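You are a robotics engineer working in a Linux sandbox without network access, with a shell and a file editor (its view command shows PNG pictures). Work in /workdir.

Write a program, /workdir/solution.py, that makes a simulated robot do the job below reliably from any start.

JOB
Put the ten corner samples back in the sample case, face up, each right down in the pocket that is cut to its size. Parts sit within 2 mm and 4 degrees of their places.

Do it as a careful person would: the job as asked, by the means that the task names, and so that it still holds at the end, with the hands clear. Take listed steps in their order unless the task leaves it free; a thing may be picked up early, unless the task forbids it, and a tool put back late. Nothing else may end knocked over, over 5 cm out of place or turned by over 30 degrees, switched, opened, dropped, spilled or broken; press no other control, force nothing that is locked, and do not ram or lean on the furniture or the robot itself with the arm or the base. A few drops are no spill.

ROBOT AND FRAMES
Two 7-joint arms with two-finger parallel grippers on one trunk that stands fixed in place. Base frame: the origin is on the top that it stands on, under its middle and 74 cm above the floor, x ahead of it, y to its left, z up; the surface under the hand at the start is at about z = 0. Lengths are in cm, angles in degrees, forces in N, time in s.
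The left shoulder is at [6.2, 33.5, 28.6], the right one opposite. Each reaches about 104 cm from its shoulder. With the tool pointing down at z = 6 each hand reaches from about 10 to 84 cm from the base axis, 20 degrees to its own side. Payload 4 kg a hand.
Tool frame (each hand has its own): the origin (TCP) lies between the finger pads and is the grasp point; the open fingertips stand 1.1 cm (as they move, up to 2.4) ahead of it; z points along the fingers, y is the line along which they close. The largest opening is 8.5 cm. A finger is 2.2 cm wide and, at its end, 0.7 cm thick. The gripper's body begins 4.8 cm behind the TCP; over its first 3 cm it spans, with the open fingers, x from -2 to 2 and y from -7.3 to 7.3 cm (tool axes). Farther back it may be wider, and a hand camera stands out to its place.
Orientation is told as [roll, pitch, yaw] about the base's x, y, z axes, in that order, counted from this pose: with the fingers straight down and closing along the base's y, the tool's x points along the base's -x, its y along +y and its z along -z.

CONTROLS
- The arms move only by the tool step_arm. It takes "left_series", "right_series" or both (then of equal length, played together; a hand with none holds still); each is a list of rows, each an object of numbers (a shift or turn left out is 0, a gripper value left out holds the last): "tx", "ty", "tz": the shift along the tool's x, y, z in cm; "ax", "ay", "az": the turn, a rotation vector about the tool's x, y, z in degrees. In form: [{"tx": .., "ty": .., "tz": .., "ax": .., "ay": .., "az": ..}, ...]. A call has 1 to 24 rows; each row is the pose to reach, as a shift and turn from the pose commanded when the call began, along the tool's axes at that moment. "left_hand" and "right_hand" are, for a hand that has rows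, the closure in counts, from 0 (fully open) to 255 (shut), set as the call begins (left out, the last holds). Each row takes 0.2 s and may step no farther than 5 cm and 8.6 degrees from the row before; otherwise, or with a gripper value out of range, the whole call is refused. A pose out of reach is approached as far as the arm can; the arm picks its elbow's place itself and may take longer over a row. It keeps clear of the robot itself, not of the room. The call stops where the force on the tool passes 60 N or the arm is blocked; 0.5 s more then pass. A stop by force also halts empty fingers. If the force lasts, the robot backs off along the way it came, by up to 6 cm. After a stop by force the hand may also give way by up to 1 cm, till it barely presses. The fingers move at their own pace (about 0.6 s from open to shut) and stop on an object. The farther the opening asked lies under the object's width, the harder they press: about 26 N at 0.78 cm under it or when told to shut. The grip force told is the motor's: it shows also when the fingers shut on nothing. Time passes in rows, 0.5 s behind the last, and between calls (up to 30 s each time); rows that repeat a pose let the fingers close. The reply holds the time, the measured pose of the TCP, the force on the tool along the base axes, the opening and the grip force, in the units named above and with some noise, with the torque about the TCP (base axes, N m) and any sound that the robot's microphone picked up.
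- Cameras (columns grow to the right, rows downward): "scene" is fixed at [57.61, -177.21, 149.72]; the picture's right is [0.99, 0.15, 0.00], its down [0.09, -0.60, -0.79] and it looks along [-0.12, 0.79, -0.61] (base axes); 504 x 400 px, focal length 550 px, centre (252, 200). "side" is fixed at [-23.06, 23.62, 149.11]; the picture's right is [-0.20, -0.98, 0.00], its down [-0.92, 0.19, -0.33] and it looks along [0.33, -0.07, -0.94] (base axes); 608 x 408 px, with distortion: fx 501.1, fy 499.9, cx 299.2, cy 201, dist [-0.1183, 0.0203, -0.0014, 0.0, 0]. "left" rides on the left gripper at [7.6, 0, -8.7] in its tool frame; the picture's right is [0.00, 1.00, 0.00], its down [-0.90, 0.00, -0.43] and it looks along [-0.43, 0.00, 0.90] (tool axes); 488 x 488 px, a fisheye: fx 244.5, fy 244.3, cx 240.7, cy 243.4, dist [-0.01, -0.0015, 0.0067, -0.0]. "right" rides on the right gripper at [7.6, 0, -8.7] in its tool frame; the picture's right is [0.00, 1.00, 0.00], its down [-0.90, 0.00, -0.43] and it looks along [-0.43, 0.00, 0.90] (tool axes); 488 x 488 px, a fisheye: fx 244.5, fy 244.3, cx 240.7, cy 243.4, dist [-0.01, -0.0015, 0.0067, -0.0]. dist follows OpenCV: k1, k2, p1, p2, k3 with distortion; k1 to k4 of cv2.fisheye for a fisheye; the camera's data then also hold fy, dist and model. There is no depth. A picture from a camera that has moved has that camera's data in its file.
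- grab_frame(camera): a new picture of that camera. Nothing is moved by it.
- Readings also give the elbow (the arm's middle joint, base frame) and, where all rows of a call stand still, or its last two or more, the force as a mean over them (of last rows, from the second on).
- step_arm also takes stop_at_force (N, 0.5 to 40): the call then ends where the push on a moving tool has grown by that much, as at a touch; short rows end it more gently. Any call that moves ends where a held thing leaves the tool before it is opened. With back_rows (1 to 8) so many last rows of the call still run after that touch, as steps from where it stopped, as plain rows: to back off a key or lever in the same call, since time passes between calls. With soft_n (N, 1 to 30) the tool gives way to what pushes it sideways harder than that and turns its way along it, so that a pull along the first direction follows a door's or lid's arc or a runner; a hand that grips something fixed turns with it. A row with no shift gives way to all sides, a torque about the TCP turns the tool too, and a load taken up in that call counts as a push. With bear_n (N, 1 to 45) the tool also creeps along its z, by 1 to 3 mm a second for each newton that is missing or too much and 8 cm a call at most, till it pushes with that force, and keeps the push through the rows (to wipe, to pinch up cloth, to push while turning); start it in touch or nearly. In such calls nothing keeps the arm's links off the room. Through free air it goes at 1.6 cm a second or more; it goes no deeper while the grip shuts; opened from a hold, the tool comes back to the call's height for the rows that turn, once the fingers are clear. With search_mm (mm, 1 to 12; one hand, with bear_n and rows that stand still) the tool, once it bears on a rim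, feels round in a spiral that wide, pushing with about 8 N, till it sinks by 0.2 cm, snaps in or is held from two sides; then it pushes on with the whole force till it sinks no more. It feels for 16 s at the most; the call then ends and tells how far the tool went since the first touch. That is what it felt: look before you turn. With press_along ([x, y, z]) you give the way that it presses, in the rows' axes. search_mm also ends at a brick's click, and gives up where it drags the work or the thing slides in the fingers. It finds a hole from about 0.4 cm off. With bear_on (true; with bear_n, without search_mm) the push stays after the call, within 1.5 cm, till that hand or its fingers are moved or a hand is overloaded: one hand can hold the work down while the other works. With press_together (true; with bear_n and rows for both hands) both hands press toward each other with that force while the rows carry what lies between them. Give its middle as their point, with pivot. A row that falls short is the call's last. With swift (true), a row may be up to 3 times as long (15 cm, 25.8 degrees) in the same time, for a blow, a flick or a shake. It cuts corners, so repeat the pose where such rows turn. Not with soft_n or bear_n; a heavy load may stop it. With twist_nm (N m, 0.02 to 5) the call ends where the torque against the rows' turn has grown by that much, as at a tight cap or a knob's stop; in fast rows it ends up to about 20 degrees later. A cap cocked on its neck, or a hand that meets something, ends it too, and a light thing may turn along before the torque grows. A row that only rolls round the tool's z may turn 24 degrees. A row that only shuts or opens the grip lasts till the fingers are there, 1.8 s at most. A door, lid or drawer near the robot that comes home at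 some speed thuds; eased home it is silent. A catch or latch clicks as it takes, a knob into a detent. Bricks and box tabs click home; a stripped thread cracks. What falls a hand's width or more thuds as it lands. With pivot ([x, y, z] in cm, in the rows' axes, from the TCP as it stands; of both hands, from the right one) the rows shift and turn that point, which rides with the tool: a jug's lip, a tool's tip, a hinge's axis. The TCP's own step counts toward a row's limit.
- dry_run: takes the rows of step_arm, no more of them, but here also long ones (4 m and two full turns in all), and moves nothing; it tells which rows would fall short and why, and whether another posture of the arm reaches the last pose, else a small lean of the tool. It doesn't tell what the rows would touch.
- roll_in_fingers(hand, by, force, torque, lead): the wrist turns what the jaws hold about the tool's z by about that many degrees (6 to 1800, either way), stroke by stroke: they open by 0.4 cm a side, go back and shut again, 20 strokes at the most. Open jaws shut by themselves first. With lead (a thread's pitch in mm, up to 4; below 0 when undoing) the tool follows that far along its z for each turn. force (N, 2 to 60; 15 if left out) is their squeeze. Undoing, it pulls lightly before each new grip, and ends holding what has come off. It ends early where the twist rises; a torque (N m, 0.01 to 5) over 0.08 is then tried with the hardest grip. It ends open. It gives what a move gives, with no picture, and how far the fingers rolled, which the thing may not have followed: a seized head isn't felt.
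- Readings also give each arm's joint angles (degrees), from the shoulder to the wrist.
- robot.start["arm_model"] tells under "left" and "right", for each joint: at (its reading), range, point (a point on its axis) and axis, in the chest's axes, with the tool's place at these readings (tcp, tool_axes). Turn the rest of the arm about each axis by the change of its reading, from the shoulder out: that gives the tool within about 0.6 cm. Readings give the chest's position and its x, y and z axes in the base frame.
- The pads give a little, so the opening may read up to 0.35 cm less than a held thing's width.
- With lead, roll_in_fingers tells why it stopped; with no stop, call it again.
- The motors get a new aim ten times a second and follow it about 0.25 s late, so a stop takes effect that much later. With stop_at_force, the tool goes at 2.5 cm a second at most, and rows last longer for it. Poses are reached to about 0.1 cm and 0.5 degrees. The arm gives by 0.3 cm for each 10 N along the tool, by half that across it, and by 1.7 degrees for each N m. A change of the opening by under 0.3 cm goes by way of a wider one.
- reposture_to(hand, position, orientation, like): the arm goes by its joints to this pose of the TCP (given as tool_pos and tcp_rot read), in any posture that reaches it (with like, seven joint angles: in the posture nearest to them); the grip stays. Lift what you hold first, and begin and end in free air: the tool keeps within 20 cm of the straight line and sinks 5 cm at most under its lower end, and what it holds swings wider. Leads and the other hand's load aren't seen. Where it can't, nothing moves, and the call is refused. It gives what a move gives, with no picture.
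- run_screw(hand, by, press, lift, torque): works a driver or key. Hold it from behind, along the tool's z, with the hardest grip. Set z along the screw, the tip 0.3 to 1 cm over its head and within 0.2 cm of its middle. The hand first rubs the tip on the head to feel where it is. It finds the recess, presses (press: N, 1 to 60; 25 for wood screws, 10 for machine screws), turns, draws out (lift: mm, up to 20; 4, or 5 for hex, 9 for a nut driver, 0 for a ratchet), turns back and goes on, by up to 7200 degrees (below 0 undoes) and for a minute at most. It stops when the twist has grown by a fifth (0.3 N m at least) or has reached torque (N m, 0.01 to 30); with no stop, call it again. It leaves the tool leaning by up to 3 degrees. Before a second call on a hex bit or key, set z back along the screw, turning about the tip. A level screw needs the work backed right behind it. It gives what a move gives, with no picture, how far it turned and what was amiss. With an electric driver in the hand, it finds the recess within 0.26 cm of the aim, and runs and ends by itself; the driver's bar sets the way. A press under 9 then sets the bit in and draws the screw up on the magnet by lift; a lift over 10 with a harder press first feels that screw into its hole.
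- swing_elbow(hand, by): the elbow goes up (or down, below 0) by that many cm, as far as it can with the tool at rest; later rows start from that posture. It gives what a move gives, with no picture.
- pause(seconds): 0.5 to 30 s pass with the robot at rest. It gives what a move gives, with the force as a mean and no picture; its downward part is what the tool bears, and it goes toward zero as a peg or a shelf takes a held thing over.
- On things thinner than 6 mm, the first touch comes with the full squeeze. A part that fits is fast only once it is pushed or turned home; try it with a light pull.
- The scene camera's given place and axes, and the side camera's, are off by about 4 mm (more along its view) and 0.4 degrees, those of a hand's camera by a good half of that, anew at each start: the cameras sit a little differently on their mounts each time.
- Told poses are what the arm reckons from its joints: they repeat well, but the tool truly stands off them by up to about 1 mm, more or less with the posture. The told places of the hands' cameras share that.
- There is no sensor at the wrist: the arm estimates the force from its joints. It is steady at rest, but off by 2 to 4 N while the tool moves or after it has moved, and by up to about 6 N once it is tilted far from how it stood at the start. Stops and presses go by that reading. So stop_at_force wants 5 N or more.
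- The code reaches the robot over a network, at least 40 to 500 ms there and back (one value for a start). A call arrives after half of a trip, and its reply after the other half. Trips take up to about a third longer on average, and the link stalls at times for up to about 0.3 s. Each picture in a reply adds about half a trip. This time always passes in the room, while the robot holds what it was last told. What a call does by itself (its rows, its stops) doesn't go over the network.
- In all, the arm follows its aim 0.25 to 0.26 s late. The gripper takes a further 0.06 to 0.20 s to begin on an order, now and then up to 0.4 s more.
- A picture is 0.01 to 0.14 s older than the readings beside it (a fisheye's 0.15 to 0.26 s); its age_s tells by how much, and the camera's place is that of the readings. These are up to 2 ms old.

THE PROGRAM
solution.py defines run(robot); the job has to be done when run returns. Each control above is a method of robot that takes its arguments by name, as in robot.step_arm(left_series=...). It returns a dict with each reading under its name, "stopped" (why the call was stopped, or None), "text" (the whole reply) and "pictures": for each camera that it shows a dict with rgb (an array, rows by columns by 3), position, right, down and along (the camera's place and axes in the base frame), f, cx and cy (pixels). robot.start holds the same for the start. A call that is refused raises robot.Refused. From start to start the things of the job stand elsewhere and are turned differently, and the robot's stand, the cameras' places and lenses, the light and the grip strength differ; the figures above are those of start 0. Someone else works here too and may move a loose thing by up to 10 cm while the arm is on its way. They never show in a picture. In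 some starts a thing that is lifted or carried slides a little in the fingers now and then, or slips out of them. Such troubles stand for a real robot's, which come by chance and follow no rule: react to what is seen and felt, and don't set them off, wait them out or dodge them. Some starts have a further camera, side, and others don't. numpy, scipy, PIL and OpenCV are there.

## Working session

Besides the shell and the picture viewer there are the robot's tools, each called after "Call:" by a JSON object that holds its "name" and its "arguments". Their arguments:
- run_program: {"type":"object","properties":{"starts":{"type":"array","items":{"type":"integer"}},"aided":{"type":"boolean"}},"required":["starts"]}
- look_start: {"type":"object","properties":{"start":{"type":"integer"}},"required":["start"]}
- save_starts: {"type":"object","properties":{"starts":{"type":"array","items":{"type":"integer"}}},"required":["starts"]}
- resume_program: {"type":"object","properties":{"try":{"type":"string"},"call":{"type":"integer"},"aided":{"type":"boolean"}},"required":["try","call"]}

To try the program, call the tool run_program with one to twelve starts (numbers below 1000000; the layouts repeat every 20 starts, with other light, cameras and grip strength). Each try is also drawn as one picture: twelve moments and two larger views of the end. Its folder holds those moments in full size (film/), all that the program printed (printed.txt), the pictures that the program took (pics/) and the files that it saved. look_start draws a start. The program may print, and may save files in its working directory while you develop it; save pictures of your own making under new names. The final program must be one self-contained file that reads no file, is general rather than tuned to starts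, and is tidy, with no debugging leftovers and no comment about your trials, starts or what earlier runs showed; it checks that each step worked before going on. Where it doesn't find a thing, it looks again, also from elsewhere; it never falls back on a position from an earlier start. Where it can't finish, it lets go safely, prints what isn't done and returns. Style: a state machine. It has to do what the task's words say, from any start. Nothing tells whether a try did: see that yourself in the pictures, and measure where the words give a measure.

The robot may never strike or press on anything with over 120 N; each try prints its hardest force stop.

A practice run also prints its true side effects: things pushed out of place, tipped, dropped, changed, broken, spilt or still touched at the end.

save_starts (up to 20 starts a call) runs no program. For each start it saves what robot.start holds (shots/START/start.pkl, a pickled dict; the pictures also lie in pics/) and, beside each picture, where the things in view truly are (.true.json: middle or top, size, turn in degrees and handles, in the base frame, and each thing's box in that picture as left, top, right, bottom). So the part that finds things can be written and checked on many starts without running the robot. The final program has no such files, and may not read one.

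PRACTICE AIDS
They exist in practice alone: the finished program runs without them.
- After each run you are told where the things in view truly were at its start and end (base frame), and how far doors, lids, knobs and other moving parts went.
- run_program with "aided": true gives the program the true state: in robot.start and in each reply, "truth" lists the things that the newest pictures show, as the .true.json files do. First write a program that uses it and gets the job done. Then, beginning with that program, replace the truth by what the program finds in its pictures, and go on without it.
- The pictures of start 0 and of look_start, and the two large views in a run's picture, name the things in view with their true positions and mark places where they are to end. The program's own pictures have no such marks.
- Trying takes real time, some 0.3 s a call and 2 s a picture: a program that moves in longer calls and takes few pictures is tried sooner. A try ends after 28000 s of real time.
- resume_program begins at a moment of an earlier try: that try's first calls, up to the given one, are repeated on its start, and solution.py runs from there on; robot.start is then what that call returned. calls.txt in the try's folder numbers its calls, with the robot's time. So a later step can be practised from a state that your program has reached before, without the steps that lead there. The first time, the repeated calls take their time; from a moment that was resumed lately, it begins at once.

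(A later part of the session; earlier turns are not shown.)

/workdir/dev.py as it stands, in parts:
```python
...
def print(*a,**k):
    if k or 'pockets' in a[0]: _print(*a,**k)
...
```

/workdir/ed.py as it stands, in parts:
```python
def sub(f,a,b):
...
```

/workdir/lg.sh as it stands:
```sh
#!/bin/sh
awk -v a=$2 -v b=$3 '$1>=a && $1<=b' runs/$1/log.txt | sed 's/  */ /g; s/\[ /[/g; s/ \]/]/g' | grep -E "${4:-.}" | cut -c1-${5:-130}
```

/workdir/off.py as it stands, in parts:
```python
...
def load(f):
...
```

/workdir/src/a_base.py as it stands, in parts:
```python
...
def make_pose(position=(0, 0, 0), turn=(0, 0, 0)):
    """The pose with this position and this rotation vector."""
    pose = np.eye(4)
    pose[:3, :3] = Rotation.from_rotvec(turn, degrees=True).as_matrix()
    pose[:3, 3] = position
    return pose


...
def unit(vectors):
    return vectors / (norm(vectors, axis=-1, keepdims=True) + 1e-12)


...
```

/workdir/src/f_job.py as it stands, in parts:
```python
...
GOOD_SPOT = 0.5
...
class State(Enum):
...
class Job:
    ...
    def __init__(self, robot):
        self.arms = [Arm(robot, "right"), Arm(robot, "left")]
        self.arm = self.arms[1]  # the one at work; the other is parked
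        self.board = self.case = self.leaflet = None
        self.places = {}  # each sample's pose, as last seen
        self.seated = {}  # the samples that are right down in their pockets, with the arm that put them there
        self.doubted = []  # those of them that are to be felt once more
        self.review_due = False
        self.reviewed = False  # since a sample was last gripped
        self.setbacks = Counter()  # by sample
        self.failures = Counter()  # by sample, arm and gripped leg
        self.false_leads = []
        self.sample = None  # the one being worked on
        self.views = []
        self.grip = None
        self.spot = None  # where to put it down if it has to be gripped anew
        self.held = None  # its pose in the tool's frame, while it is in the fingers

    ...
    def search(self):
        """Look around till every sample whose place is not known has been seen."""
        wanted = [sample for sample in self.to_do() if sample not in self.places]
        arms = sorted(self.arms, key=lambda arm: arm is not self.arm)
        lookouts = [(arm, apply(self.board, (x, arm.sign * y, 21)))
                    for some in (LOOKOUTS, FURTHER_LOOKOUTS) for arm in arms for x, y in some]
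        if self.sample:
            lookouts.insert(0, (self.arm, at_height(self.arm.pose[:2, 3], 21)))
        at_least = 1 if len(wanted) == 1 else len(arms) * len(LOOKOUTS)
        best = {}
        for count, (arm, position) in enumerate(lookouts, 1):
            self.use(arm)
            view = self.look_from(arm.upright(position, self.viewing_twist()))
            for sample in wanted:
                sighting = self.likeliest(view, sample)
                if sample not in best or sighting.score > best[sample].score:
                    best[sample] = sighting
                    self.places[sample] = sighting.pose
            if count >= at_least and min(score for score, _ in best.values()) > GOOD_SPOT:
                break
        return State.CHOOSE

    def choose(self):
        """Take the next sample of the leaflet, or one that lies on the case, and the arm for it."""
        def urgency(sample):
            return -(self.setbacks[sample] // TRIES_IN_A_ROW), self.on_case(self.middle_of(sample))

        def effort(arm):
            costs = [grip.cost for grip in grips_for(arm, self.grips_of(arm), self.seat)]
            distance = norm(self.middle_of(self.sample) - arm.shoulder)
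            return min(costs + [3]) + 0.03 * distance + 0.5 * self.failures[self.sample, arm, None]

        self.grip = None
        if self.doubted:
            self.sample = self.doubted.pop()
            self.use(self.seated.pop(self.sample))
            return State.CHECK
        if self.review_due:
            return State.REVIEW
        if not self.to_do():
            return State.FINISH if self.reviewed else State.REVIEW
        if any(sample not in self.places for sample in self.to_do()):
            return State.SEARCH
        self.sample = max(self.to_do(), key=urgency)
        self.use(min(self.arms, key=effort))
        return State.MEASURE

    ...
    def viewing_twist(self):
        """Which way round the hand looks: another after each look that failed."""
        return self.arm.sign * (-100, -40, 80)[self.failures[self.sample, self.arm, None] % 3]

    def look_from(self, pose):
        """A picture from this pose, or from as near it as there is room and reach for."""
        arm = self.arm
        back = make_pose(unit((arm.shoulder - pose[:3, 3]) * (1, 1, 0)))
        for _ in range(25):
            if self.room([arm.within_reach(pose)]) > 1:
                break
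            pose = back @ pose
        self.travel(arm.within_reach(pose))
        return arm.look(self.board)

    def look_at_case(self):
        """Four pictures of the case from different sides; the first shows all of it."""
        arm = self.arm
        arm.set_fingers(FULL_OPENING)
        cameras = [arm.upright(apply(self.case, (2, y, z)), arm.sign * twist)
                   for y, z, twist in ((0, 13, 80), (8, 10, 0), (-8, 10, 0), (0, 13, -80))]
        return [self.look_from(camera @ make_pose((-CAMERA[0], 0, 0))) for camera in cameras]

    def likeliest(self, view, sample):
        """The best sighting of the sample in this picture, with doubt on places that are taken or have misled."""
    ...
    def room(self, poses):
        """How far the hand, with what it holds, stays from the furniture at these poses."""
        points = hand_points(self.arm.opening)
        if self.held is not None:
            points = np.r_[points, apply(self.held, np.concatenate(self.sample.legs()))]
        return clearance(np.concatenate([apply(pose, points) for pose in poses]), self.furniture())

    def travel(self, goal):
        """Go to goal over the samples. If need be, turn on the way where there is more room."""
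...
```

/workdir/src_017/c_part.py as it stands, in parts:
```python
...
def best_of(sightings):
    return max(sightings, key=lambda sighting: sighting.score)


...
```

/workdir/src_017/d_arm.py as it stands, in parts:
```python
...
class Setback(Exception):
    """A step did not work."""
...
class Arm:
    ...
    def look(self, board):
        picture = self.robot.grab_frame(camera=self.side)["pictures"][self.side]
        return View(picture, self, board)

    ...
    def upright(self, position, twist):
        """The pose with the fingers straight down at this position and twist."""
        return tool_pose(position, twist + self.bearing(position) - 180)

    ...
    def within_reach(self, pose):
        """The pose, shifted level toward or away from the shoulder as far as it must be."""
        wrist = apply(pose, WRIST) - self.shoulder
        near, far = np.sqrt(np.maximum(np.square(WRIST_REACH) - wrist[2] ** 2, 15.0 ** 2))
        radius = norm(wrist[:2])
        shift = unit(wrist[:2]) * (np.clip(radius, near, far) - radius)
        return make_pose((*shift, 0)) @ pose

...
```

View /workdir/v/a.png

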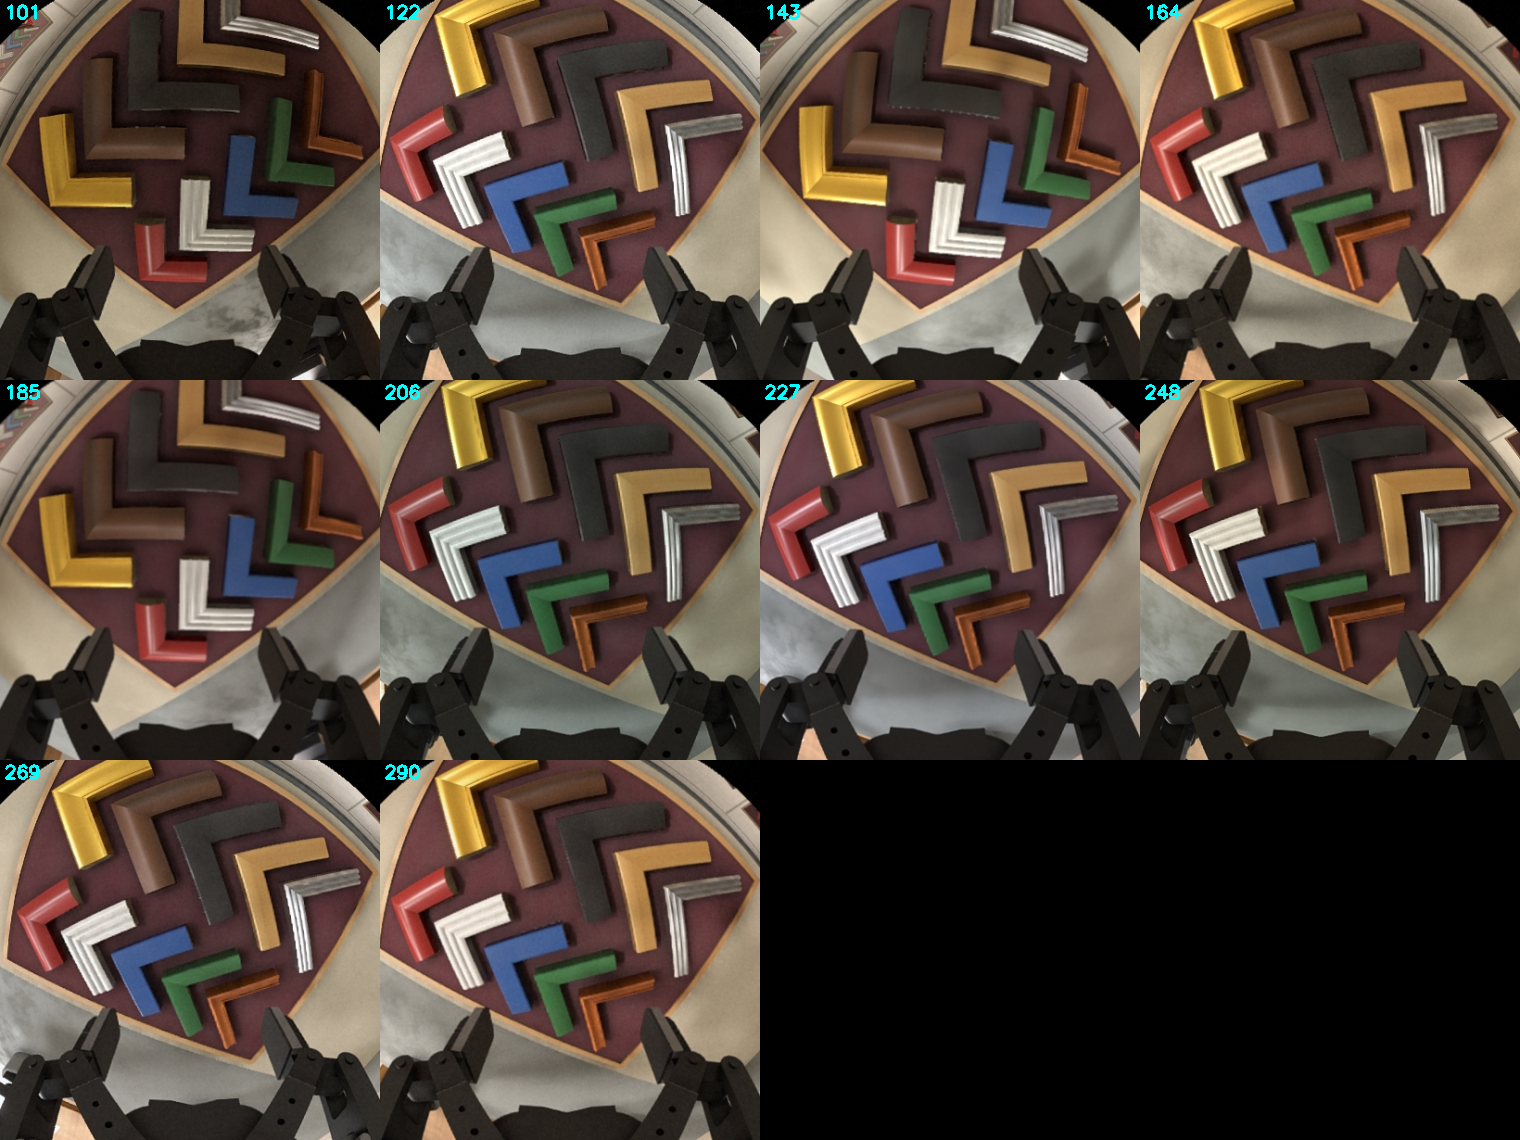

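Call:
{"name": "run_program", "arguments": {"starts": [311,332,353,374,395,416,437,458,479,500]}}

```text
start 311: the program ran to its end; ended at 1568 s after 1082 calls; force stops 0; side effects: none; picture: runs/018_start311/film.png
truly, at the start (base frame, cm): gilt corner sample middle [29.3, -31.5, 2.0], turned 45.0 degrees; walnut corner sample middle [42.5, 15.5, 1.9], turned -135.0 degrees; black corner sample middle [38.5, 29.0, 2.0], turned -45.0 degrees; oak corner sample middle [38.5, -45.0, 1.8], turned -45.0 degrees; silver corner sample middle [22.5, 31.0, 1.8], turned 133.0 degrees; red corner sample middle [28.1, 17.2, 1.9], turned 169.0 degrees; white corner sample middle [42.5, -31.7, 1.8], turned 45.0 degrees; blue corner sample middle [51.5, -45.6, 1.8], turned 56.0 degrees; green corner sample middle [55.7, 23.4, 1.7], turned 40.0 degrees; cherry corner sample middle [25.7, -49.5, 2.0], turned -4.0 degrees; sample case middle [37.5, -8.0, 1.8], turned -90.0 degrees; sample case leaflet middle [64.5, -8.0, 13.3], turned -90.0 degrees; cream work board middle [37.5, -8.0, 0.5], turned -90.0 degrees
truly, at the end (base frame, cm): gilt corner sample middle [43.1, 1.0, 3.0], turned -135.0 degrees; walnut corner sample middle [43.1, -5.4, 2.9], turned -135.0 degrees; black corner sample middle [43.1, -11.2, 3.0], turned -135.0 degrees; oak corner sample middle [43.1, -16.6, 2.8], turned -135.0 degrees; silver corner sample middle [43.1, -21.5, 2.8], turned -135.0 degrees; red corner sample middle [30.7, 2.1, 2.9], turned -135.0 degrees; white corner sample middle [30.7, -3.9, 2.8], turned -135.0 degrees; blue corner sample middle [30.7, -9.6, 2.8], turned -135.0 degrees; green corner sample middle [30.7, -14.7, 3.0], turned -135.0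 degrees; cherry corner sample middle [30.7, -19.2, 3.0], turned -135.0 degrees; sketchbook middle [27.0, 83.0, 14.7], turned -2.0 degrees; sample case middle [37.5, -8.0, 1.8], turned -90.0 degrees; cream work board middle [37.5, -8.0, 0.5], turned -90.0 degrees
truly, parts that move: screw press platen slides from 0 (shut) to 60 (open) mm: 0 at the start, 0 to 0 on the way, 0 at the end
PICK: the gilt sample has moved
MEASURE: the gilt sample needs a closer look
CARRY: the blue sample has slipped
All samples are in their pockets.

start 332: the program ran to its end; ended at 1908 s after 1074 calls; force stops 0; side effects: none; picture: runs/018_start332/film.png
truly, at the start (base frame, cm): gilt corner sample middle [29.3, -31.5, 2.0], turned 45.0 degrees; walnut corner sample middle [42.5, 15.5, 1.9], turned -135.0 degrees; black corner sample middle [38.5, 29.0, 2.0], turned -45.0 degrees; oak corner sample middle [39.0, -43.8, 1.8], turned 91.0 degrees; silver corner sample middle [25.7, 31.7, 1.8], turned -99.0 degrees; red corner sample middle [29.3, 15.7, 1.9], turned -135.0 degrees; white corner sample middle [45.1, -32.8, 1.8], turned 106.0 degrees; blue corner sample middle [50.8, -53.9, 1.4], turned -159.0 degrees; green corner sample middle [55.4, 32.1, 1.8], turned -142.0 degrees; cherry corner sample middle [23.1, -54.2, 1.6], turned -77.0 degrees; sample case middle [37.5, -8.0, 1.8], turned -90.0 degrees; cream work board middle [37.5, -8.0, 0.5], turned -90.0 degrees; sample case leaflet middle [64.5, -8.0, 13.3], turned -90.0 degrees
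truly, at the end (base frame, cm): gilt corner sample middle [43.1, 1.0, 3.0], turned -135.0 degrees; walnut corner sample middle [43.1, -5.4, 2.9], turned -135.0 degrees; black corner sample middle [43.1, -11.2, 3.0], turned -135.0 degrees; oak corner sample middle [43.1, -16.6, 2.8], turned -135.0 degrees; silver corner sample middle [43.1, -21.5, 2.8], turned -135.0 degrees; red corner sample middle [30.7, 2.1, 2.9], turned -135.0 degrees; white corner sample middle [30.7, -4.0, 2.8], turned -135.0 degrees; blue corner sample middle [30.7, -9.6, 2.8], turned -135.0 degrees; green corner sample middle [30.8, -14.7, 3.0], turned -135.0 degrees; cherry corner sample middle [30.7, -19.2, 3.0], turned -135.0 degrees; sketchbook middle [27.0, 83.0, 14.7], turned -2.0 degrees; sample case middle [37.5, -8.0, 1.8], turned -90.0 degrees; cream work board middle [37.5, -8.0, 0.5], turned -90.0 degrees
truly, parts that move: screw press platen slides from 0 (shut) to 60 (open) mm: 0 at the start, 0 to 0 on the way, 0 at the end
INSERT: the blue sample does not go into its pocket
CARRY: the green sample has slipped
CARRY: the oak sample was sliding out of the fingers
CARRY: the silver sample has slipped
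All samples are in their pockets.

start 353: the program ran to its end; ended at 1431 s after 891 calls; force stops 0; side effects: none; picture: runs/018_start353/film.png
truly, at the start (base frame, cm): gilt corner sample middle [29.3, -31.5, 2.0], turned 45.0 degrees; walnut corner sample middle [42.5, 15.5, 1.9], turned -135.0 degrees; black corner sample middle [35.8, 33.9, 2.0], turned -33.0 degrees; oak corner sample middle [38.5, -45.0, 1.8], turned -45.0 degrees; silver corner sample middle [10.6, 15.8, 0.9], turned 49.0 degrees; red corner sample middle [28.2, 17.5, 1.9], turned 5.0 degrees; white corner sample middle [42.5, -31.7, 1.8], turned 45.0 degrees; blue corner sample middle [51.7, -48.4, 1.8], turned 39.0 degrees; green corner sample middle [49.5, 29.0, 2.0], turned -45.0 degrees; cherry corner sample middle [23.6, -49.2, 2.0], turned -152.0 degrees; sample case leaflet middle [64.5, -8.0, 13.3], turned -90.0 degrees; sample case middle [37.5, -8.0, 1.8], turned -90.0 degrees; cream work board middle [37.5, -8.0, 0.5], turned -90.0 degrees
truly, at the end (base frame, cm): gilt corner sample middle [43.1, 1.0, 3.0], turned -135.0 degrees; walnut corner sample middle [43.1, -5.3, 2.9], turned -135.0 degrees; black corner sample middle [43.1, -11.2, 3.0], turned -135.0 degrees; oak corner sample middle [43.1, -16.5, 2.8], turned -135.0 degrees; silver corner sample middle [43.1, -21.4, 2.8], turned -135.0 degrees; red corner sample middle [30.7, 2.2, 2.9], turned -135.0 degrees; white corner sample middle [30.8, -3.9, 2.8], turned -135.0 degrees; blue corner sample middle [30.6, -9.5, 2.8], turned -135.0 degrees; green corner sample middle [30.7, -14.6, 3.0], turned -136.0 degrees; cherry corner sample middle [30.7, -19.2, 3.0], turned -135.0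 degrees; sketchbook middle [27.0, 83.0, 14.7], turned -2.0 degrees; sample case middle [37.5, -8.0, 1.8], turned -90.0 degrees; cream work board middle [37.5, -8.0, 0.5], turned -90.0 degrees
MEASURE: the walnut sample needs a closer look
All samples are in their pockets.

start 374: the program ran to its end; ended at 1334 s after 854 calls; force stops 0; side effects: none; picture: runs/018_start374/film.png
truly, at the start (base frame, cm): gilt corner sample middle [29.3, -31.5, 2.0], turned 45.0 degrees; walnut corner sample middle [42.5, 15.5, 1.9], turned -135.0 degrees; black corner sample middle [37.5, 33.5, 2.0], turned -9.0 degrees; oak corner sample middle [36.4, -52.0, 1.8], turned -100.0 degrees; silver corner sample middle [19.8, 31.9, 1.4], turned -132.0 degrees; red corner sample middle [23.7, 17.9, 1.9], turned -151.0 degrees; white corner sample middle [45.2, -34.6, 1.8], turned 170.0 degrees; blue corner sample middle [49.2, -52.8, 1.6], turned 33.0 degrees; green corner sample middle [52.8, 35.8, 1.6], turned -140.0 degrees; cherry corner sample middle [25.1, -53.9, 1.6], turned 169.0 degrees; sample case middle [37.5, -8.0, 1.8], turned -90.0 degrees; cream work board middle [37.5, -8.0, 0.5], turned -90.0 degrees; sample case leaflet middle [64.5, -8.0, 13.3], turned -90.0 degrees
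truly, at the end (base frame, cm): gilt corner sample middle [43.1, 0.9, 3.0], turned -135.0 degrees; walnut corner sample middle [43.1, -5.3, 2.9], turned -135.0 degrees; black corner sample middle [43.1, -11.2, 3.0], turned -135.0 degrees; oak corner sample middle [43.1, -16.6, 2.8], turned -135.0 degrees; silver corner sample middle [43.1, -21.5, 2.8], turned -135.0 degrees; red corner sample middle [30.7, 2.1, 2.9], turned -135.0 degrees; white corner sample middle [30.7, -4.0, 2.8], turned -135.0 degrees; blue corner sample middle [30.7, -9.6, 2.8], turned -135.0 degrees; green corner sample middle [30.7, -14.7, 3.0], turned -135.0 degrees; cherry corner sample middle [30.7, -19.2, 3.0], turned -135.0 degrees; sketchbook middle [27.0, 83.0, 14.7], turned -2.0 degrees; sample case middle [37.5, -8.0, 1.8], turned -90.0 degrees; cream work board middle [37.5, -8.0, 0.5], turned -90.0 degrees
truly, parts that move: screw press platen slides from 0 (shut) to 60 (open) mm: 0 at the start, 0 to 0 on the way, 0 at the end
CARRY: the blue sample has slipped
CARRY: the blue sample was sliding out of the fingers
PICK: the blue sample has moved
PICK: the silver sample has moved
All samples are in their pockets.

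start 395: the program ran to its end; ended at 1623 s after 963 calls; force stops 0; side effects: none; picture: runs/018_start395/film.png
truly, at the start (base frame, cm): gilt corner sample middle [29.3, -41.5, 2.0], turned 45.0 degrees; walnut corner sample middle [42.5, 5.5, 1.9], turned -135.0 degrees; black corner sample middle [38.5, 19.0, 2.0], turned -45.0 degrees; oak corner sample middle [35.6, -57.4, 1.8], turned 108.0 degrees; silver corner sample middle [18.6, 17.9, 1.4], turned -89.0 degrees; red corner sample middle [29.3, 5.7, 1.9], turned -135.0 degrees; white corner sample middle [45.9, -40.9, 1.8], turned -14.0 degrees; blue corner sample middle [49.5, -55.0, 1.8], turned -45.0 degrees; green corner sample middle [53.1, 21.2, 2.0], turned -38.0 degrees; cherry corner sample middle [10.8, -49.7, 1.1], turned -57.0 degrees; sample case middle [37.5, -18.0, 1.8], turned -90.0 degrees; cream work board middle [37.5, -18.0, 0.5], turned -90.0 degrees; sample case leaflet middle [64.5, -18.0, 13.3], turned -90.0 degrees
truly, at the end (base frame, cm): gilt corner sample middle [43.1, -9.0, 3.0], turned -136.0 degrees; walnut corner sample middle [43.1, -15.3, 2.9], turned -135.0 degrees; black corner sample middle [43.1, -21.2, 3.0], turned -135.0 degrees; oak corner sample middle [43.2, -26.6, 2.8], turned -135.0 degrees; silver corner sample middle [43.1, -31.5, 2.8], turned -135.0 degrees; red corner sample middle [30.7, -7.9, 2.9], turned -135.0 degrees; white corner sample middle [30.7, -13.9, 2.8], turned -135.0 degrees; blue corner sample middle [30.7, -19.5, 2.8], turned -135.0 degrees; green corner sample middle [30.7, -24.7, 3.0], turned -135.0 degrees; cherry corner sample middle [30.7, -29.2, 3.0], turned -135.0 degrees; sketchbook middle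 [27.0, 73.0, 14.7], turned -2.0 degrees; sample case middle [37.5, -18.0, 1.8], turned -90.0 degrees; screw press platen middle [57.0, 76.0, 23.4], slid to 0.0 (shut 0.0, open 6.0); cream work board middle [37.5, -18.0, 0.5], turned -90.0 degrees; screw press bar middle [57.0, 76.0, 44.1], turned to 0.0 degrees (shut 0.0, open 200.0); sample case leaflet middle [64.5, -18.0, 13.3], turned -90.0 degrees
truly, parts that move: screw press platen slides from 0 (shut) to 60 (open) mm: 0 at the start, 0 to 0 on the way, 0 at the end; screw press bar turns from 0 (shut) to 200 (open) degrees: 0 at the start, 0 to 0 on the way, 0 at the end
PICK: the white sample has moved
MEASURE: the white sample needs a closer look
All samples are in their pockets.

start 416: the program ran to its end; ended at 1408 s after 819 calls; force stops 0; side effects: none; picture: runs/018_start416/film.png
truly, at the start (base frame, cm): gilt corner sample middle [29.3, -41.5, 2.0], turned 45.0 degrees; walnut corner sample middle [42.5, 5.5, 1.9], turned -135.0 degrees; black corner sample middle [41.3, 19.0, 2.0], turned -69.0 degrees; oak corner sample middle [30.8, -54.0, 1.8], turned -176.0 degrees; silver corner sample middle [20.1, 22.8, 1.4], turned -127.0 degrees; red corner sample middle [29.3, 5.7, 1.9], turned -135.0 degrees; white corner sample middle [42.5, -41.7, 1.8], turned 45.0 degrees; blue corner sample middle [49.5, -55.0, 1.8], turned -45.0 degrees; green corner sample middle [53.9, 23.0, 2.0], turned -99.0 degrees; cherry corner sample middle [7.2, -45.7, 1.1], turned 146.0 degrees; sample case leaflet middle [64.5, -18.0, 13.3], turned -90.0 degrees; sample case middle [37.5, -18.0, 1.8], turned -90.0 degrees; cream work board middle [37.5, -18.0, 0.5], turned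 -90.0 degrees
truly, at the end (base frame, cm): gilt corner sample middle [43.1, -9.0, 3.0], turned -135.0 degrees; walnut corner sample middle [43.1, -15.4, 2.9], turned -135.0 degrees; black corner sample middle [43.1, -21.2, 3.0], turned -135.0 degrees; oak corner sample middle [43.2, -26.6, 2.8], turned -135.0 degrees; silver corner sample middle [43.1, -31.5, 2.8], turned -135.0 degrees; red corner sample middle [30.7, -7.9, 2.9], turned -135.0 degrees; white corner sample middle [30.7, -13.9, 2.8], turned -135.0 degrees; blue corner sample middle [30.7, -19.5, 2.8], turned -135.0 degrees; green corner sample middle [30.7, -24.6, 3.0], turned -135.0 degrees; cherry corner sample middle [30.7, -29.2, 3.0], turned -135.0 degrees; sketchbook middle [27.0, 73.0, 14.7], turned -2.0 degrees; sample case middle [37.5, -18.0, 1.8], turned -90.0 degrees; screw press platen middle [57.0, 76.0, 23.4], slid to 0.0 (shut 0.0, open 6.0); cream work board middle [37.5, -18.0, 0.5], turned -90.0 degrees; screw press bar middle [57.0, 76.0, 44.1], turned to 0.0 degrees (shut 0.0, open 200.0); sample case leaflet middle [64.5, -18.0, 13.3], turned -90.0 degrees
truly, parts that move: screw press platen slides from 0 (shut) to 60 (open) mm: 0 at the start, 0 to 0 on the way, 0 at the end; screw press bar turns from 0 (shut) to 200 (open) degrees: 0 at the start, 0 to 0 on the way, 0 at the end
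All samples are in their pockets.

start 437: the program ran to its end; ended at 1205 s after 1016 calls; force stops 0; side effects: none; picture: runs/018_start437/film.png
truly, at the start (base frame, cm): gilt corner sample middle [29.3, -36.5, 2.0], turned 45.0 degrees; walnut corner sample middle [48.1, 12.4, 1.9], turned -174.0 degrees; black corner sample middle [40.0, 32.0, 1.7], turned -12.0 degrees; oak corner sample middle [38.5, -50.0, 1.8], turned -45.0 degrees; silver corner sample middle [26.4, 27.2, 1.8], turned -59.0 degrees; red corner sample middle [27.5, 12.1, 1.9], turned 3.0 degrees; white corner sample middle [42.5, -36.7, 1.8], turned 45.0 degrees; blue corner sample middle [53.7, -53.3, 1.8], turned -5.0 degrees; green corner sample middle [56.2, 22.2, 1.6], turned 0.0 degrees; cherry corner sample middle [24.7, -59.1, 1.7], turned -68.0 degrees; sample case middle [37.5, -13.0, 1.8], turned -90.0 degrees; cream work board middle [37.5, -13.0, 0.5], turned -90.0 degrees; sample case leaflet middle [64.5, -13.0, 13.3], turned -90.0 degrees
truly, at the end (base frame, cm): gilt corner sample middle [43.1, -4.0, 3.0], turned -135.0 degrees; walnut corner sample middle [43.1, -10.3, 2.9], turned -135.0 degrees; black corner sample middle [43.1, -16.2, 3.0], turned -135.0 degrees; oak corner sample middle [43.1, -21.6, 2.8], turned -135.0 degrees; silver corner sample middle [43.1, -26.5, 2.8], turned -135.0 degrees; red corner sample middle [30.7, -2.9, 2.9], turned -135.0 degrees; white corner sample middle [30.7, -9.0, 2.8], turned -135.0 degrees; blue corner sample middle [30.7, -14.5, 2.8], turned -135.0 degrees; green corner sample middle [30.8, -19.7, 3.0], turned -135.0 degrees; cherry corner sample middle [30.7, -24.2, 3.0], turned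 -135.0 degrees; sketchbook middle [27.0, 78.0, 14.7], turned -2.0 degrees; sample case middle [37.5, -13.0, 1.8], turned -90.0 degrees; cream work board middle [37.5, -13.0, 0.5], turned -90.0 degrees; screw press platen middle [57.0, 81.0, 23.4], slid to 0.0 (shut 0.0, open 6.0)
truly, parts that move: screw press platen slides from 0 (shut) to 60 (open) mm: 0 at the start, 0 to 0 on the way, 0 at the end
CARRY: the silver sample was sliding out of the fingers
All samples are in their pockets.

start 458: the program ran to its end; ended at 1206 s after 923 calls; force stops 0; side effects: none; picture: runs/018_start458/film.png
truly, at the start (base frame, cm): gilt corner sample middle [29.3, -36.5, 2.0], turned 45.0 degrees; walnut corner sample middle [42.5, 10.5, 1.9], turned -135.0 degrees; black corner sample middle [38.5, 24.0, 2.0], turned -45.0 degrees; oak corner sample middle [39.8, -52.4, 1.8], turned 1.0 degrees; silver corner sample middle [22.1, 26.1, 1.8], turned 88.0 degrees; red corner sample middle [29.3, 10.7, 1.9], turned -135.0 degrees; white corner sample middle [42.5, -36.7, 1.8], turned 45.0 degrees; blue corner sample middle [52.8, -41.7, 1.8], turned -1.0 degrees; green corner sample middle [55.2, 23.2, 1.6], turned 124.0 degrees; cherry corner sample middle [25.4, -54.3, 2.0], turned -27.0 degrees; sample case leaflet middle [64.5, -13.0, 13.3], turned -90.0 degrees; sample case middle [37.5, -13.0, 1.8], turned -90.0 degrees; cream work board middle [37.5, -13.0, 0.5], turned -90.0 degrees
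truly, at the end (base frame, cm): gilt corner sample middle [43.1, -4.0, 3.0], turned -135.0 degrees; walnut corner sample middle [43.1, -10.4, 2.9], turned -135.0 degrees; black corner sample middle [43.1, -16.2, 3.0], turned -135.0 degrees; oak corner sample middle [43.1, -21.6, 2.8], turned -135.0 degrees; silver corner sample middle [43.1, -26.5, 2.8], turned -136.0 degrees; red corner sample middle [30.7, -2.9, 2.9], turned -135.0 degrees; white corner sample middle [30.7, -9.0, 2.8], turned -135.0 degrees; blue corner sample middle [30.7, -14.5, 2.8], turned -135.0 degrees; green corner sample middle [30.8, -19.7, 3.0], turned -135.0 degrees; cherry corner sample middle [30.7, -24.2, 3.0], turned -134.0 degrees; sketchbook middle [27.0, 78.0, 14.7], turned -2.0 degrees; sample case middle [37.5, -13.0, 1.8], turned -90.0 degrees; cream work board middle [37.5, -13.0, 0.5], turned -90.0 degrees; screw press platen middle [57.0, 81.0, 23.4], slid to 0.0 (shut 0.0, open 6.0)
truly, parts that move: screw press platen slides from 0 (shut) to 60 (open) mm: 0 at the start, 0 to 0 on the way, 0 at the end
MEASURE: the silver sample needs a closer look
All samples are in their pockets.

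start 479: the program ran to its end; ended at 1157 s after 629 calls; force stops 0; side effects: none; picture: runs/018_start479/film.png
truly, at the start (base frame, cm): gilt corner sample middle [24.3, -41.5, 2.0], turned 45.0 degrees; walnut corner sample middle [37.5, 5.5, 1.9], turned -135.0 degrees; black corner sample middle [34.5, 25.9, 2.0], turned -93.0 degrees; oak corner sample middle [35.7, -56.0, 1.8], turned -120.0 degrees; silver corner sample middle [15.8, 20.1, 1.8], turned 102.0 degrees; red corner sample middle [24.3, 5.7, 1.9], turned -135.0 degrees; white corner sample middle [39.9, -42.1, 1.8], turned 137.0 degrees; blue corner sample middle [47.9, -54.2, 1.8], turned -25.0 degrees; green corner sample middle [49.3, 20.6, 1.9], turned 137.0 degrees; cherry corner sample middle [20.9, -63.0, 2.1], turned 110.0 degrees; sample case leaflet middle [60.2, -18.1, 13.3], turned -90.0 degrees; sample case middle [32.5, -18.0, 1.8], turned -90.0 degrees; cream work board middle [32.5, -18.0, 0.5], turned -90.0 degrees
truly, at the end (base frame, cm): gilt corner sample middle [24.3, -41.5, 2.0], turned 45.0 degrees; walnut corner sample middle [42.5, 9.0, 1.9], turned -134.0 degrees; black corner sample middle [34.5, 25.9, 2.0], turned -93.0 degrees; oak corner sample middle [35.7, -56.0, 1.8], turned -120.0 degrees; silver corner sample middle [15.8, 20.1, 1.8], turned 102.0 degrees; red corner sample middle [24.3, 5.7, 1.9], turned -135.0 degrees; white corner sample middle [39.9, -42.1, 1.8], turned 137.0 degrees; blue corner sample middle [47.9, -54.2, 1.8], turned -25.0 degrees; green corner sample middle [49.3, 20.6, 1.9], turned 137.0 degrees; cherry corner sample middle [20.9, -63.0, 2.1], turned 110.0 degrees; sketchbook middle [22.0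, 73.0, 14.7], turned -2.0 degrees; screw press platen middle [52.0, 76.0, 23.4], slid to 0.0 (shut 0.0, open 6.0); sample case middle [32.5, -18.0, 1.8], turned -90.0 degrees; cream work board middle [32.5, -18.0, 0.5], turned -90.0 degrees; sample case leaflet middle [60.2, -18.1, 13.3], turned -90.0 degrees
truly, parts that move: screw press platen slides from 0 (shut) to 60 (open) mm: 0 at the start, 0 to 0 on the way, 0 at the end
SEARCH: the right arm did not get through
SEARCH: min() iterable argument is empty
SEARCH: min() iterable argument is empty
SEARCH: the right arm did not get through
SEARCH: min() iterable argument is empty
SEARCH: min() iterable argument is empty
SEARCH: the right arm did not get through
SEARCH: min() iterable argument is empty
SEARCH: min() iterable argument is empty
SEARCH: the right arm did not get through
SEARCH: min() iterable argument is empty
SEARCH: min() iterable argument is empty
SEARCH: the right arm did not get through
SEARCH: min() iterable argument is empty
SEARCH: min() iterable argument is empty
SEARCH: the right arm did not get through
Not in their pockets: red, gilt, white, walnut, blue, black, green, oak, cherry, silver

start 500: the program ran to its end; ended at 1902 s after 1303 calls; force stops 0; side effects: none; picture: runs/018_start500/film.png
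truly, at the start (base frame, cm): gilt corner sample middle [29.3, -21.5, 2.0], turned 45.0 degrees; walnut corner sample middle [43.5, 28.7, 1.9], turned -71.0 degrees; black corner sample middle [35.2, 44.1, 2.0], turned 82.0 degrees; oak corner sample middle [38.5, -35.0, 1.8], turned -45.0 degrees; silver corner sample middle [21.0, 53.1, 0.9], turned 19.0 degrees; red corner sample middle [29.3, 25.7, 1.9], turned -135.0 degrees; white corner sample middle [44.8, -21.6, 1.8], turned 73.0 degrees; blue corner sample middle [50.4, -36.6, 1.8], turned -79.0 degrees; green corner sample middle [48.9, 46.0, 2.0], turned 3.0 degrees; cherry corner sample middle [7.2, -18.8, 1.1], turned 170.0 degrees; sample case middle [37.5, 2.0, 1.8], turned -90.0 degrees; cream work board middle [37.5, 2.0, 0.5], turned -90.0 degrees; sample case leaflet middle [65.1, 2.6, 13.3], turned -91.0 degrees
truly, at the end (base frame, cm): gilt corner sample middle [43.1, 11.0, 3.0], turned -135.0 degrees; walnut corner sample middle [43.2, 4.6, 2.9], turned -135.0 degrees; black corner sample middle [43.1, -1.2, 3.0], turned -135.0 degrees; oak corner sample middle [43.1, -6.6, 2.8], turned -135.0 degrees; silver corner sample middle [43.2, -11.5, 2.8], turned -135.0 degrees; red corner sample middle [30.7, 12.2, 2.9], turned -135.0 degrees; white corner sample middle [30.7, 6.0, 2.8], turned -135.0 degrees; blue corner sample middle [30.8, 0.5, 2.8], turned -135.0 degrees; green corner sample middle [30.7, -4.7, 3.0], turned -135.0 degrees; cherry corner sample middle [30.8, -9.3, 3.0], turned -135.0 degrees
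CARRY: the gilt sample has slipped
INSERT: the gilt sample does not go into its pocket
PICK: the white sample has moved
MEASURE: the white sample needs a closer look
INSERT: the black sample does not go into its pocket
PICK: the green sample has slipped
CARRY: the oak sample has slipped
All samples are in their pockets.
```

```bash
cd /workdir && sed -n 1,60p runs/018_start479/calls.txt | cut -c1-200 | tr '\n' ';' | sed 's/  */ /g'; echo; python - <<'EOF'
import json,glob,os
F=sorted(glob.glob('/workdir/runs/018_start479/pics/*.json'),key=lambda f:int(os.path.basename(f).split('_')[0]))
for f in F[:26]: print(os.path.basename(f),json.load(open(f))['position'])
EOF
./lg.sh 010_start19 0 125 'step|[A-Z]{4}' 150 | tail -22
```

```text
1 0.1 s grab_frame;2 0.8 s grab_frame;3 1.4 s grab_frame;4 1.7 s grab_frame;5 6.3 s step_arm;6 7.2 s step_arm;7 12.1 s step_arm;8 12.2 s grab_frame;9 16.2 s step_arm;10 16.4 s grab_frame;11 18.5 s step_arm;12 18.7 s grab_frame;13 22.7 s step_arm;14 22.9 s grab_frame;15 26.3 s step_arm;16 30.3 s reposture_to;17 31.2 s step_arm;18 36.0 s step_arm;19 36.2 s grab_frame;20 39.8 s step_arm;21 39.9 s grab_frame;22 42.1 s step_arm;23 42.3 s grab_frame;24 45.9 s step_arm;25 46.0 s grab_frame;26 50.1 s step_arm;27 50.3 s grab_frame;28 58.0 s step_arm;29 58.2 s grab_frame;30 65.7 s step_arm;31 65.8 s grab_frame;32 73.7 s step_arm;33 75.2 s reposture_to;34 80.7 s step_arm;35 84.0 s step_arm;36 84.2 s grab_frame;37 93.4 s step_arm;38 94.3 s step_arm;39 95.3 s step_arm;40 95.5 s grab_frame;41 96.2 s grab_frame;42 96.5 s grab_frame;43 97.5 s step_arm;44 102.0 s step_arm;45 102.1 s grab_frame;46 106.1 s step_arm;47 106.3 s grab_frame;48 108.5 s step_arm;49 108.6 s grab_frame;50 112.6 s step_arm;51 112.8 s grab_frame;52 116.4 s step_arm;53 117.3 s step_arm;54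 122.1 s step_arm;55 122.3 s grab_frame;56 125.9 s step_arm;57 126.0 s grab_frame;58 128.2 s step_arm;59 128.4 s grab_frame;60 132.0 s step_arm;
000_left.json [36.78, 12.0, 38.06]
000_scene.json [2.51, -103.11, 67.93]
000_side.json [-2.53, -17.88, 114.05]
000_right.json [26.79, -71.17, 36.0]
001_right.json [26.81, -71.18, 36.0]
002_left.json [36.78, 12.01, 38.06]
003_right.json [26.81, -71.17, 36.0]
004_left.json [36.78, 12.01, 38.06]
010_right.json [34.24, -17.6, 21.71]
012_right.json [34.46, -9.59, 18.69]
015_right.json [34.41, -25.55, 18.79]
017_right.json [34.47, -17.64, 21.77]
024_left.json [34.53, -18.1, 21.48]
026_left.json [34.41, -10.07, 18.81]
029_left.json [34.36, -26.06, 18.63]
031_left.json [34.5, -18.08, 21.75]
034_left.json [10.97, 3.98, 29.71]
037_left.json [37.17, 11.57, 29.73]
040_left.json [15.92, 19.61, 29.74]
047_right.json [-2.76, -17.35, 29.86]
052_right.json [21.84, -25.34, 29.81]
053_right.json [21.84, -25.34, 29.81]
054_left.json [39.06, 38.94, 32.72]
058_right.json [34.43, -17.9, 21.72]
060_right.json [34.43, -9.9, 18.72]
063_right.json [34.51, -25.94, 18.7]
 16.6 step 16 [28.6 -14.9 10.] off 0.05 0.37 F [0.3, -0.5, -2.2] w 8.51 [43 19 5 132 -3 29 3]
 18.9 step 7 [27.3 -27.8 10.] off 0.05 0.41 F [1.7, -0.5, -2.1] w 8.51 [24 12 13 143 -7 25 8]
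 23.0 step 16 [36.8 -25.4 13.] off 0.06 0.16 F [-0.1, -1.6, -1.9] w 8.51 [7 18 -8 125 4 38 90]
 26.5 step 9 [36. -46. 24.1] off 0.09 0.15 F [0.0, -1.5, -0.9] w 8.51 [-17 7 8 112 -1 61 92]
 27.3 step 1 left_hand=0 [36. 46. 24.] off 0.03 0.00 F [1.1, -3.0, 0.5] w 8.51 [-20 7 4 112 -1 61 91]
 32.0 step 20 [27.4 -20.5 13.] off 0.11 0.23 F [0.2, -2.9, 0.5] w 8.51 [81 46 26 73 -20 65 -73]
 35.7 step 14 [30.3 -3.7 10.1] off 0.09 0.45 F [-0.3, -1.5, 0.0] w 8.51 [59 32 4 105 -4 43 3]
 37.9 step 7 [31.1 -19.1 10.] off 0.09 0.20 F [0.1, -0.8, -0.9] w 8.51 [66 47 4 74 -3 59 2]
 41.6 step 14 [40.4 -13.2 13.] off 0.07 0.34 F [1.1, -2.0, -0.7] w 8.51 [44 46 -17 72 14 64 78]
 41.6 SEARCH None left
 45.5 step 11 [18.4 6. 21.] off 0.07 0.41 F [1.4, -1.8, 0.1] w 8.51 [37 8 -31 119 4 54 95]
 52.6 step 10 [41.4 17.9 21.1] off 0.14 0.29 F [-0.1, -1.7, -1.1] w 8.51 [16 17 -9 106 3 57 97]
 59.5 step 9 [20.4 26. 21.1] off 0.08 0.30 F [-0.9, -1.5, -0.9] w 8.51 [13 -14 -10 137 -3 57 106]
 66.7 step 11 [36. 46.1 24.1] off 0.12 0.27 F [-0.2, -1.4, -1.4] w 8.51 [-9 7 16 113 -2 61 93]
 73.7 step 24 [16.5 -22.2 20.9] off 0.09 0.23 F [0.1, -0.8, -2.4] w 8.51 [14 -17 -23 138 -7 58 -49]
 76.9 step 13 [-6.1 -24.2 20.9] off 0.10 0.14 F [0.8, -1.4, -0.9] w 8.51 [59 -33 -46 138 -25 68 -26]
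 88.0 step 24 [41.4 -54. 20.9] off 0.12 0.42 F [1.0, -1.3, -0.9] w 8.51 [11 29 62 102 -28 66 129]
 89.0 step 2 [41.5 -54. 21.1] off 0.09 0.36 F [1.2, -0.6, -1.9] w 8.51 [12 29 62 103 -28 65 129]
 95.8 step 9 [20.4 -62. 20.9] off 0.15 0.30 F [1.0, -2.0, -1.3] w 8.51 [-4 20 77 118 -23 60 129]
 102.6 step 9 [36.1 -46. 24.] off 0.07 0.35 F [-0.3, -1.9, -2.0] w 8.51 [40 16 78 114 -17 64 112]
 111.1 step 18 [32.4 -12. 21.] off 0.06 0.16 F [-0.5, -2.2, -0.1] w 8.51 [40 38 -36 78 22 71 83]
 119.1 step 15 [41.3 34.1 20.9] off 0.14 0.15 F [1.2, -2.1, 0.1] w 8.51 [-17 14 -18 111 5 56 95]
```

View /workdir/runs/018_start479/film.png

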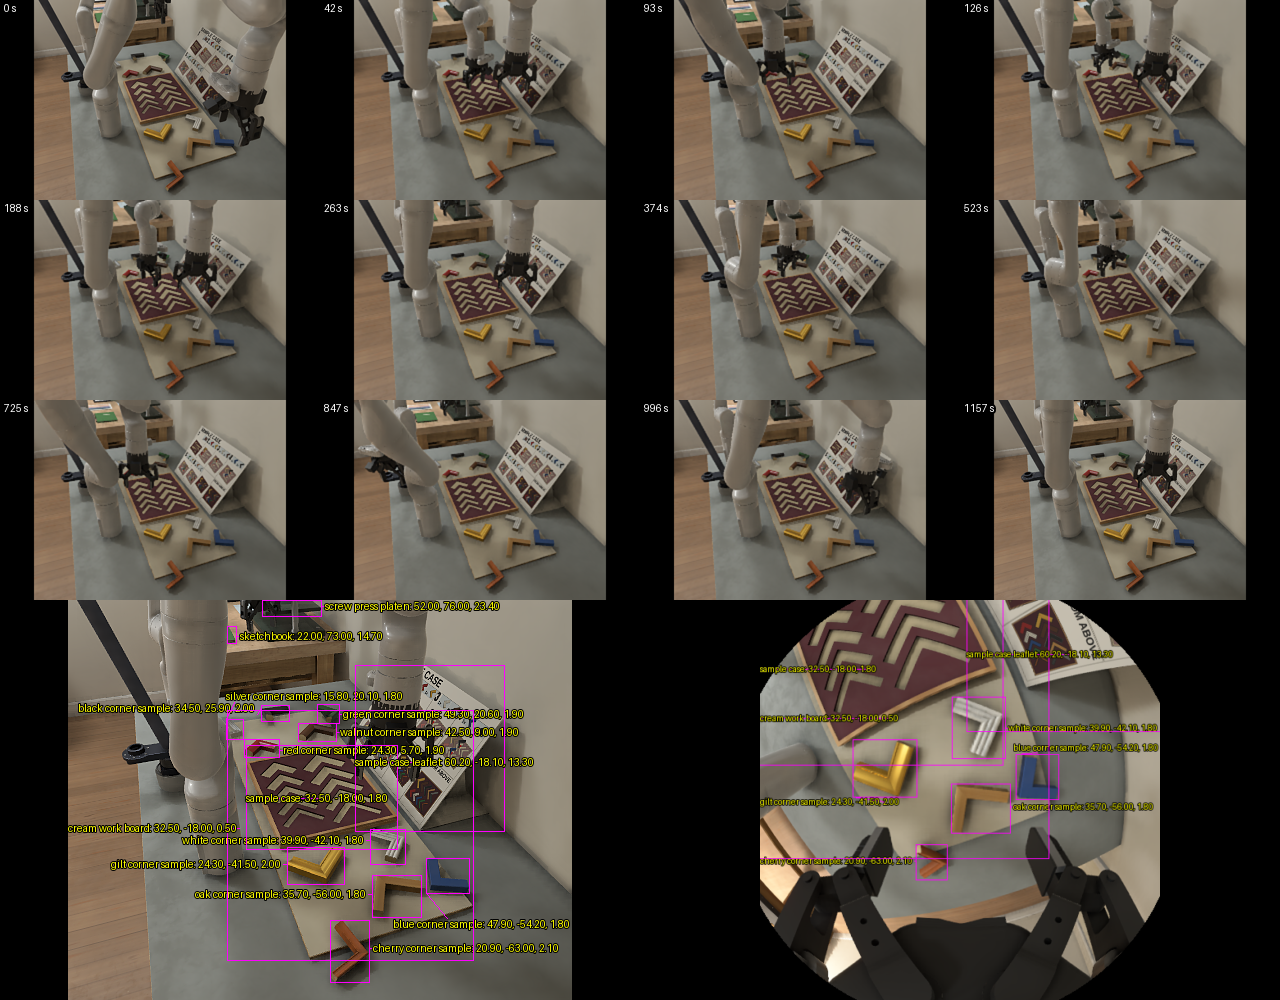

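```bash
cd /workdir && python - <<'EOF'
from ed import sub
sub('f',('    def look_from','    def look_at_case'),'''    def viewpoint(self, pose):
        """The pose, shifted toward or away from the shoulder till there is room and reach for it."""
        arm = self.arm
        pose = arm.within_reach(pose)
        outward = unit((pose[:3, 3] - arm.shoulder) * (1, 1, 0))
        shifted = (arm.within_reach(make_pose(shift * outward) @ pose) for shift in sorted(range(-14, 15), key=abs))
        return max(shifted, key=lambda pose: min(self.room([pose]), 1))

    def look_from(self, pose):
        self.travel(self.viewpoint(pose))
        return self.arm.look(self.board)

''')
sub('f','''        self.board = self.case
        return State.SEARCH
''','''        self.board = self.case
        return State.CHOOSE
''')
sub('f',('''            view = self.look_from(arm.upright(position, self.viewing_twist()))''','    def choose'),'''            try:
                view = self.look_from(arm.upright(position, self.viewing_twist()))
            except Setback as trouble:
                print(f"SEARCH: a lookout is left out, since {trouble}")
                continue
            for sample in wanted:
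                sighting = self.likeliest(view, sample)
                best[sample] = best_of([best.get(sample, sighting), sighting])
            if count >= at_least and all(score > GOOD_SPOT for score, _ in best.values()):
                break
        if not best:
            raise Setback("no lookout can be reached")
        self.places.update({sample: sighting.pose for sample, sighting in best.items()})
        return State.CHOOSE

''')
EOF
sed -n '/def search(self)/,/def choose/p' src/f_job.py; sed -n '/def likeliest/,/def refit/p' src/f_job.py; ls shots | tr '\n' ' '; ls shots/0 shots/0/pics
```

```text
    def search(self):
        """Look around till every sample whose place is not known has been seen."""
        wanted = [sample for sample in self.to_do() if sample not in self.places]
        arms = sorted(self.arms, key=lambda arm: arm is not self.arm)
        lookouts = [(arm, apply(self.board, (x, arm.sign * y, 21)))
                    for some in (LOOKOUTS, FURTHER_LOOKOUTS) for arm in arms for x, y in some]
        if self.sample:
            lookouts.insert(0, (self.arm, at_height(self.arm.pose[:2, 3], 21)))
        at_least = 1 if len(wanted) == 1 else len(arms) * len(LOOKOUTS)
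        best = {}
        for count, (arm, position) in enumerate(lookouts, 1):
            self.use(arm)
            try:
                view = self.look_from(arm.upright(position, self.viewing_twist()))
            except Setback as trouble:
                print(f"SEARCH: a lookout is left out, since {trouble}")
                continue
            for sample in wanted:
                sighting = self.likeliest(view, sample)
                best[sample] = best_of([best.get(sample, sighting), sighting])
            if count >= at_least and all(score > GOOD_SPOT for score, _ in best.values()):
                break
        if not best:
            raise Setback("no lookout can be reached")
        self.places.update({sample: sighting.pose for sample, sighting in best.items()})
        return State.CHOOSE

    def choose(self):
    def likeliest(self, view, sample):
        """The best sighting of the sample in this picture, with doubt on places that are taken or have misled."""
        taken = [self.middle_of(other) for other in self.places
                 if other in self.seated or (sample.name == "silver" and other is not sample)]
        doubtful = 2 * taken + [place for other, place in self.false_leads if other is sample]

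        def doubt(pose):
            return 0.2 * sum(norm((apply(pose, sample.middle) - place)[:2]) < 3 for place in doubtful)

        centres = [at_height(view.camera[:2, 3], height) for height in ((2.0, 4.5) if self.sample else (2.0,))]
        return best_of(Sighting(score - doubt(pose), pose) for centre in centres
                       for score, pose in spot_sample(view, sample, self.leaflet, centre, 28, 4))

    def refit(self, sample, least):
0 1 10 11 12 13 14 15 16 17 18 19 2 3 4 5 6 7 8 9 shots/0:
pics
start.pkl

shots/0/pics:
000_left.json
000_left.png
000_left.true.json
000_right.json
000_right.png
000_right.true.json
000_scene.json
000_scene.png
000_scene.true.json
000_side.json
000_side.png
000_side.true.json
```

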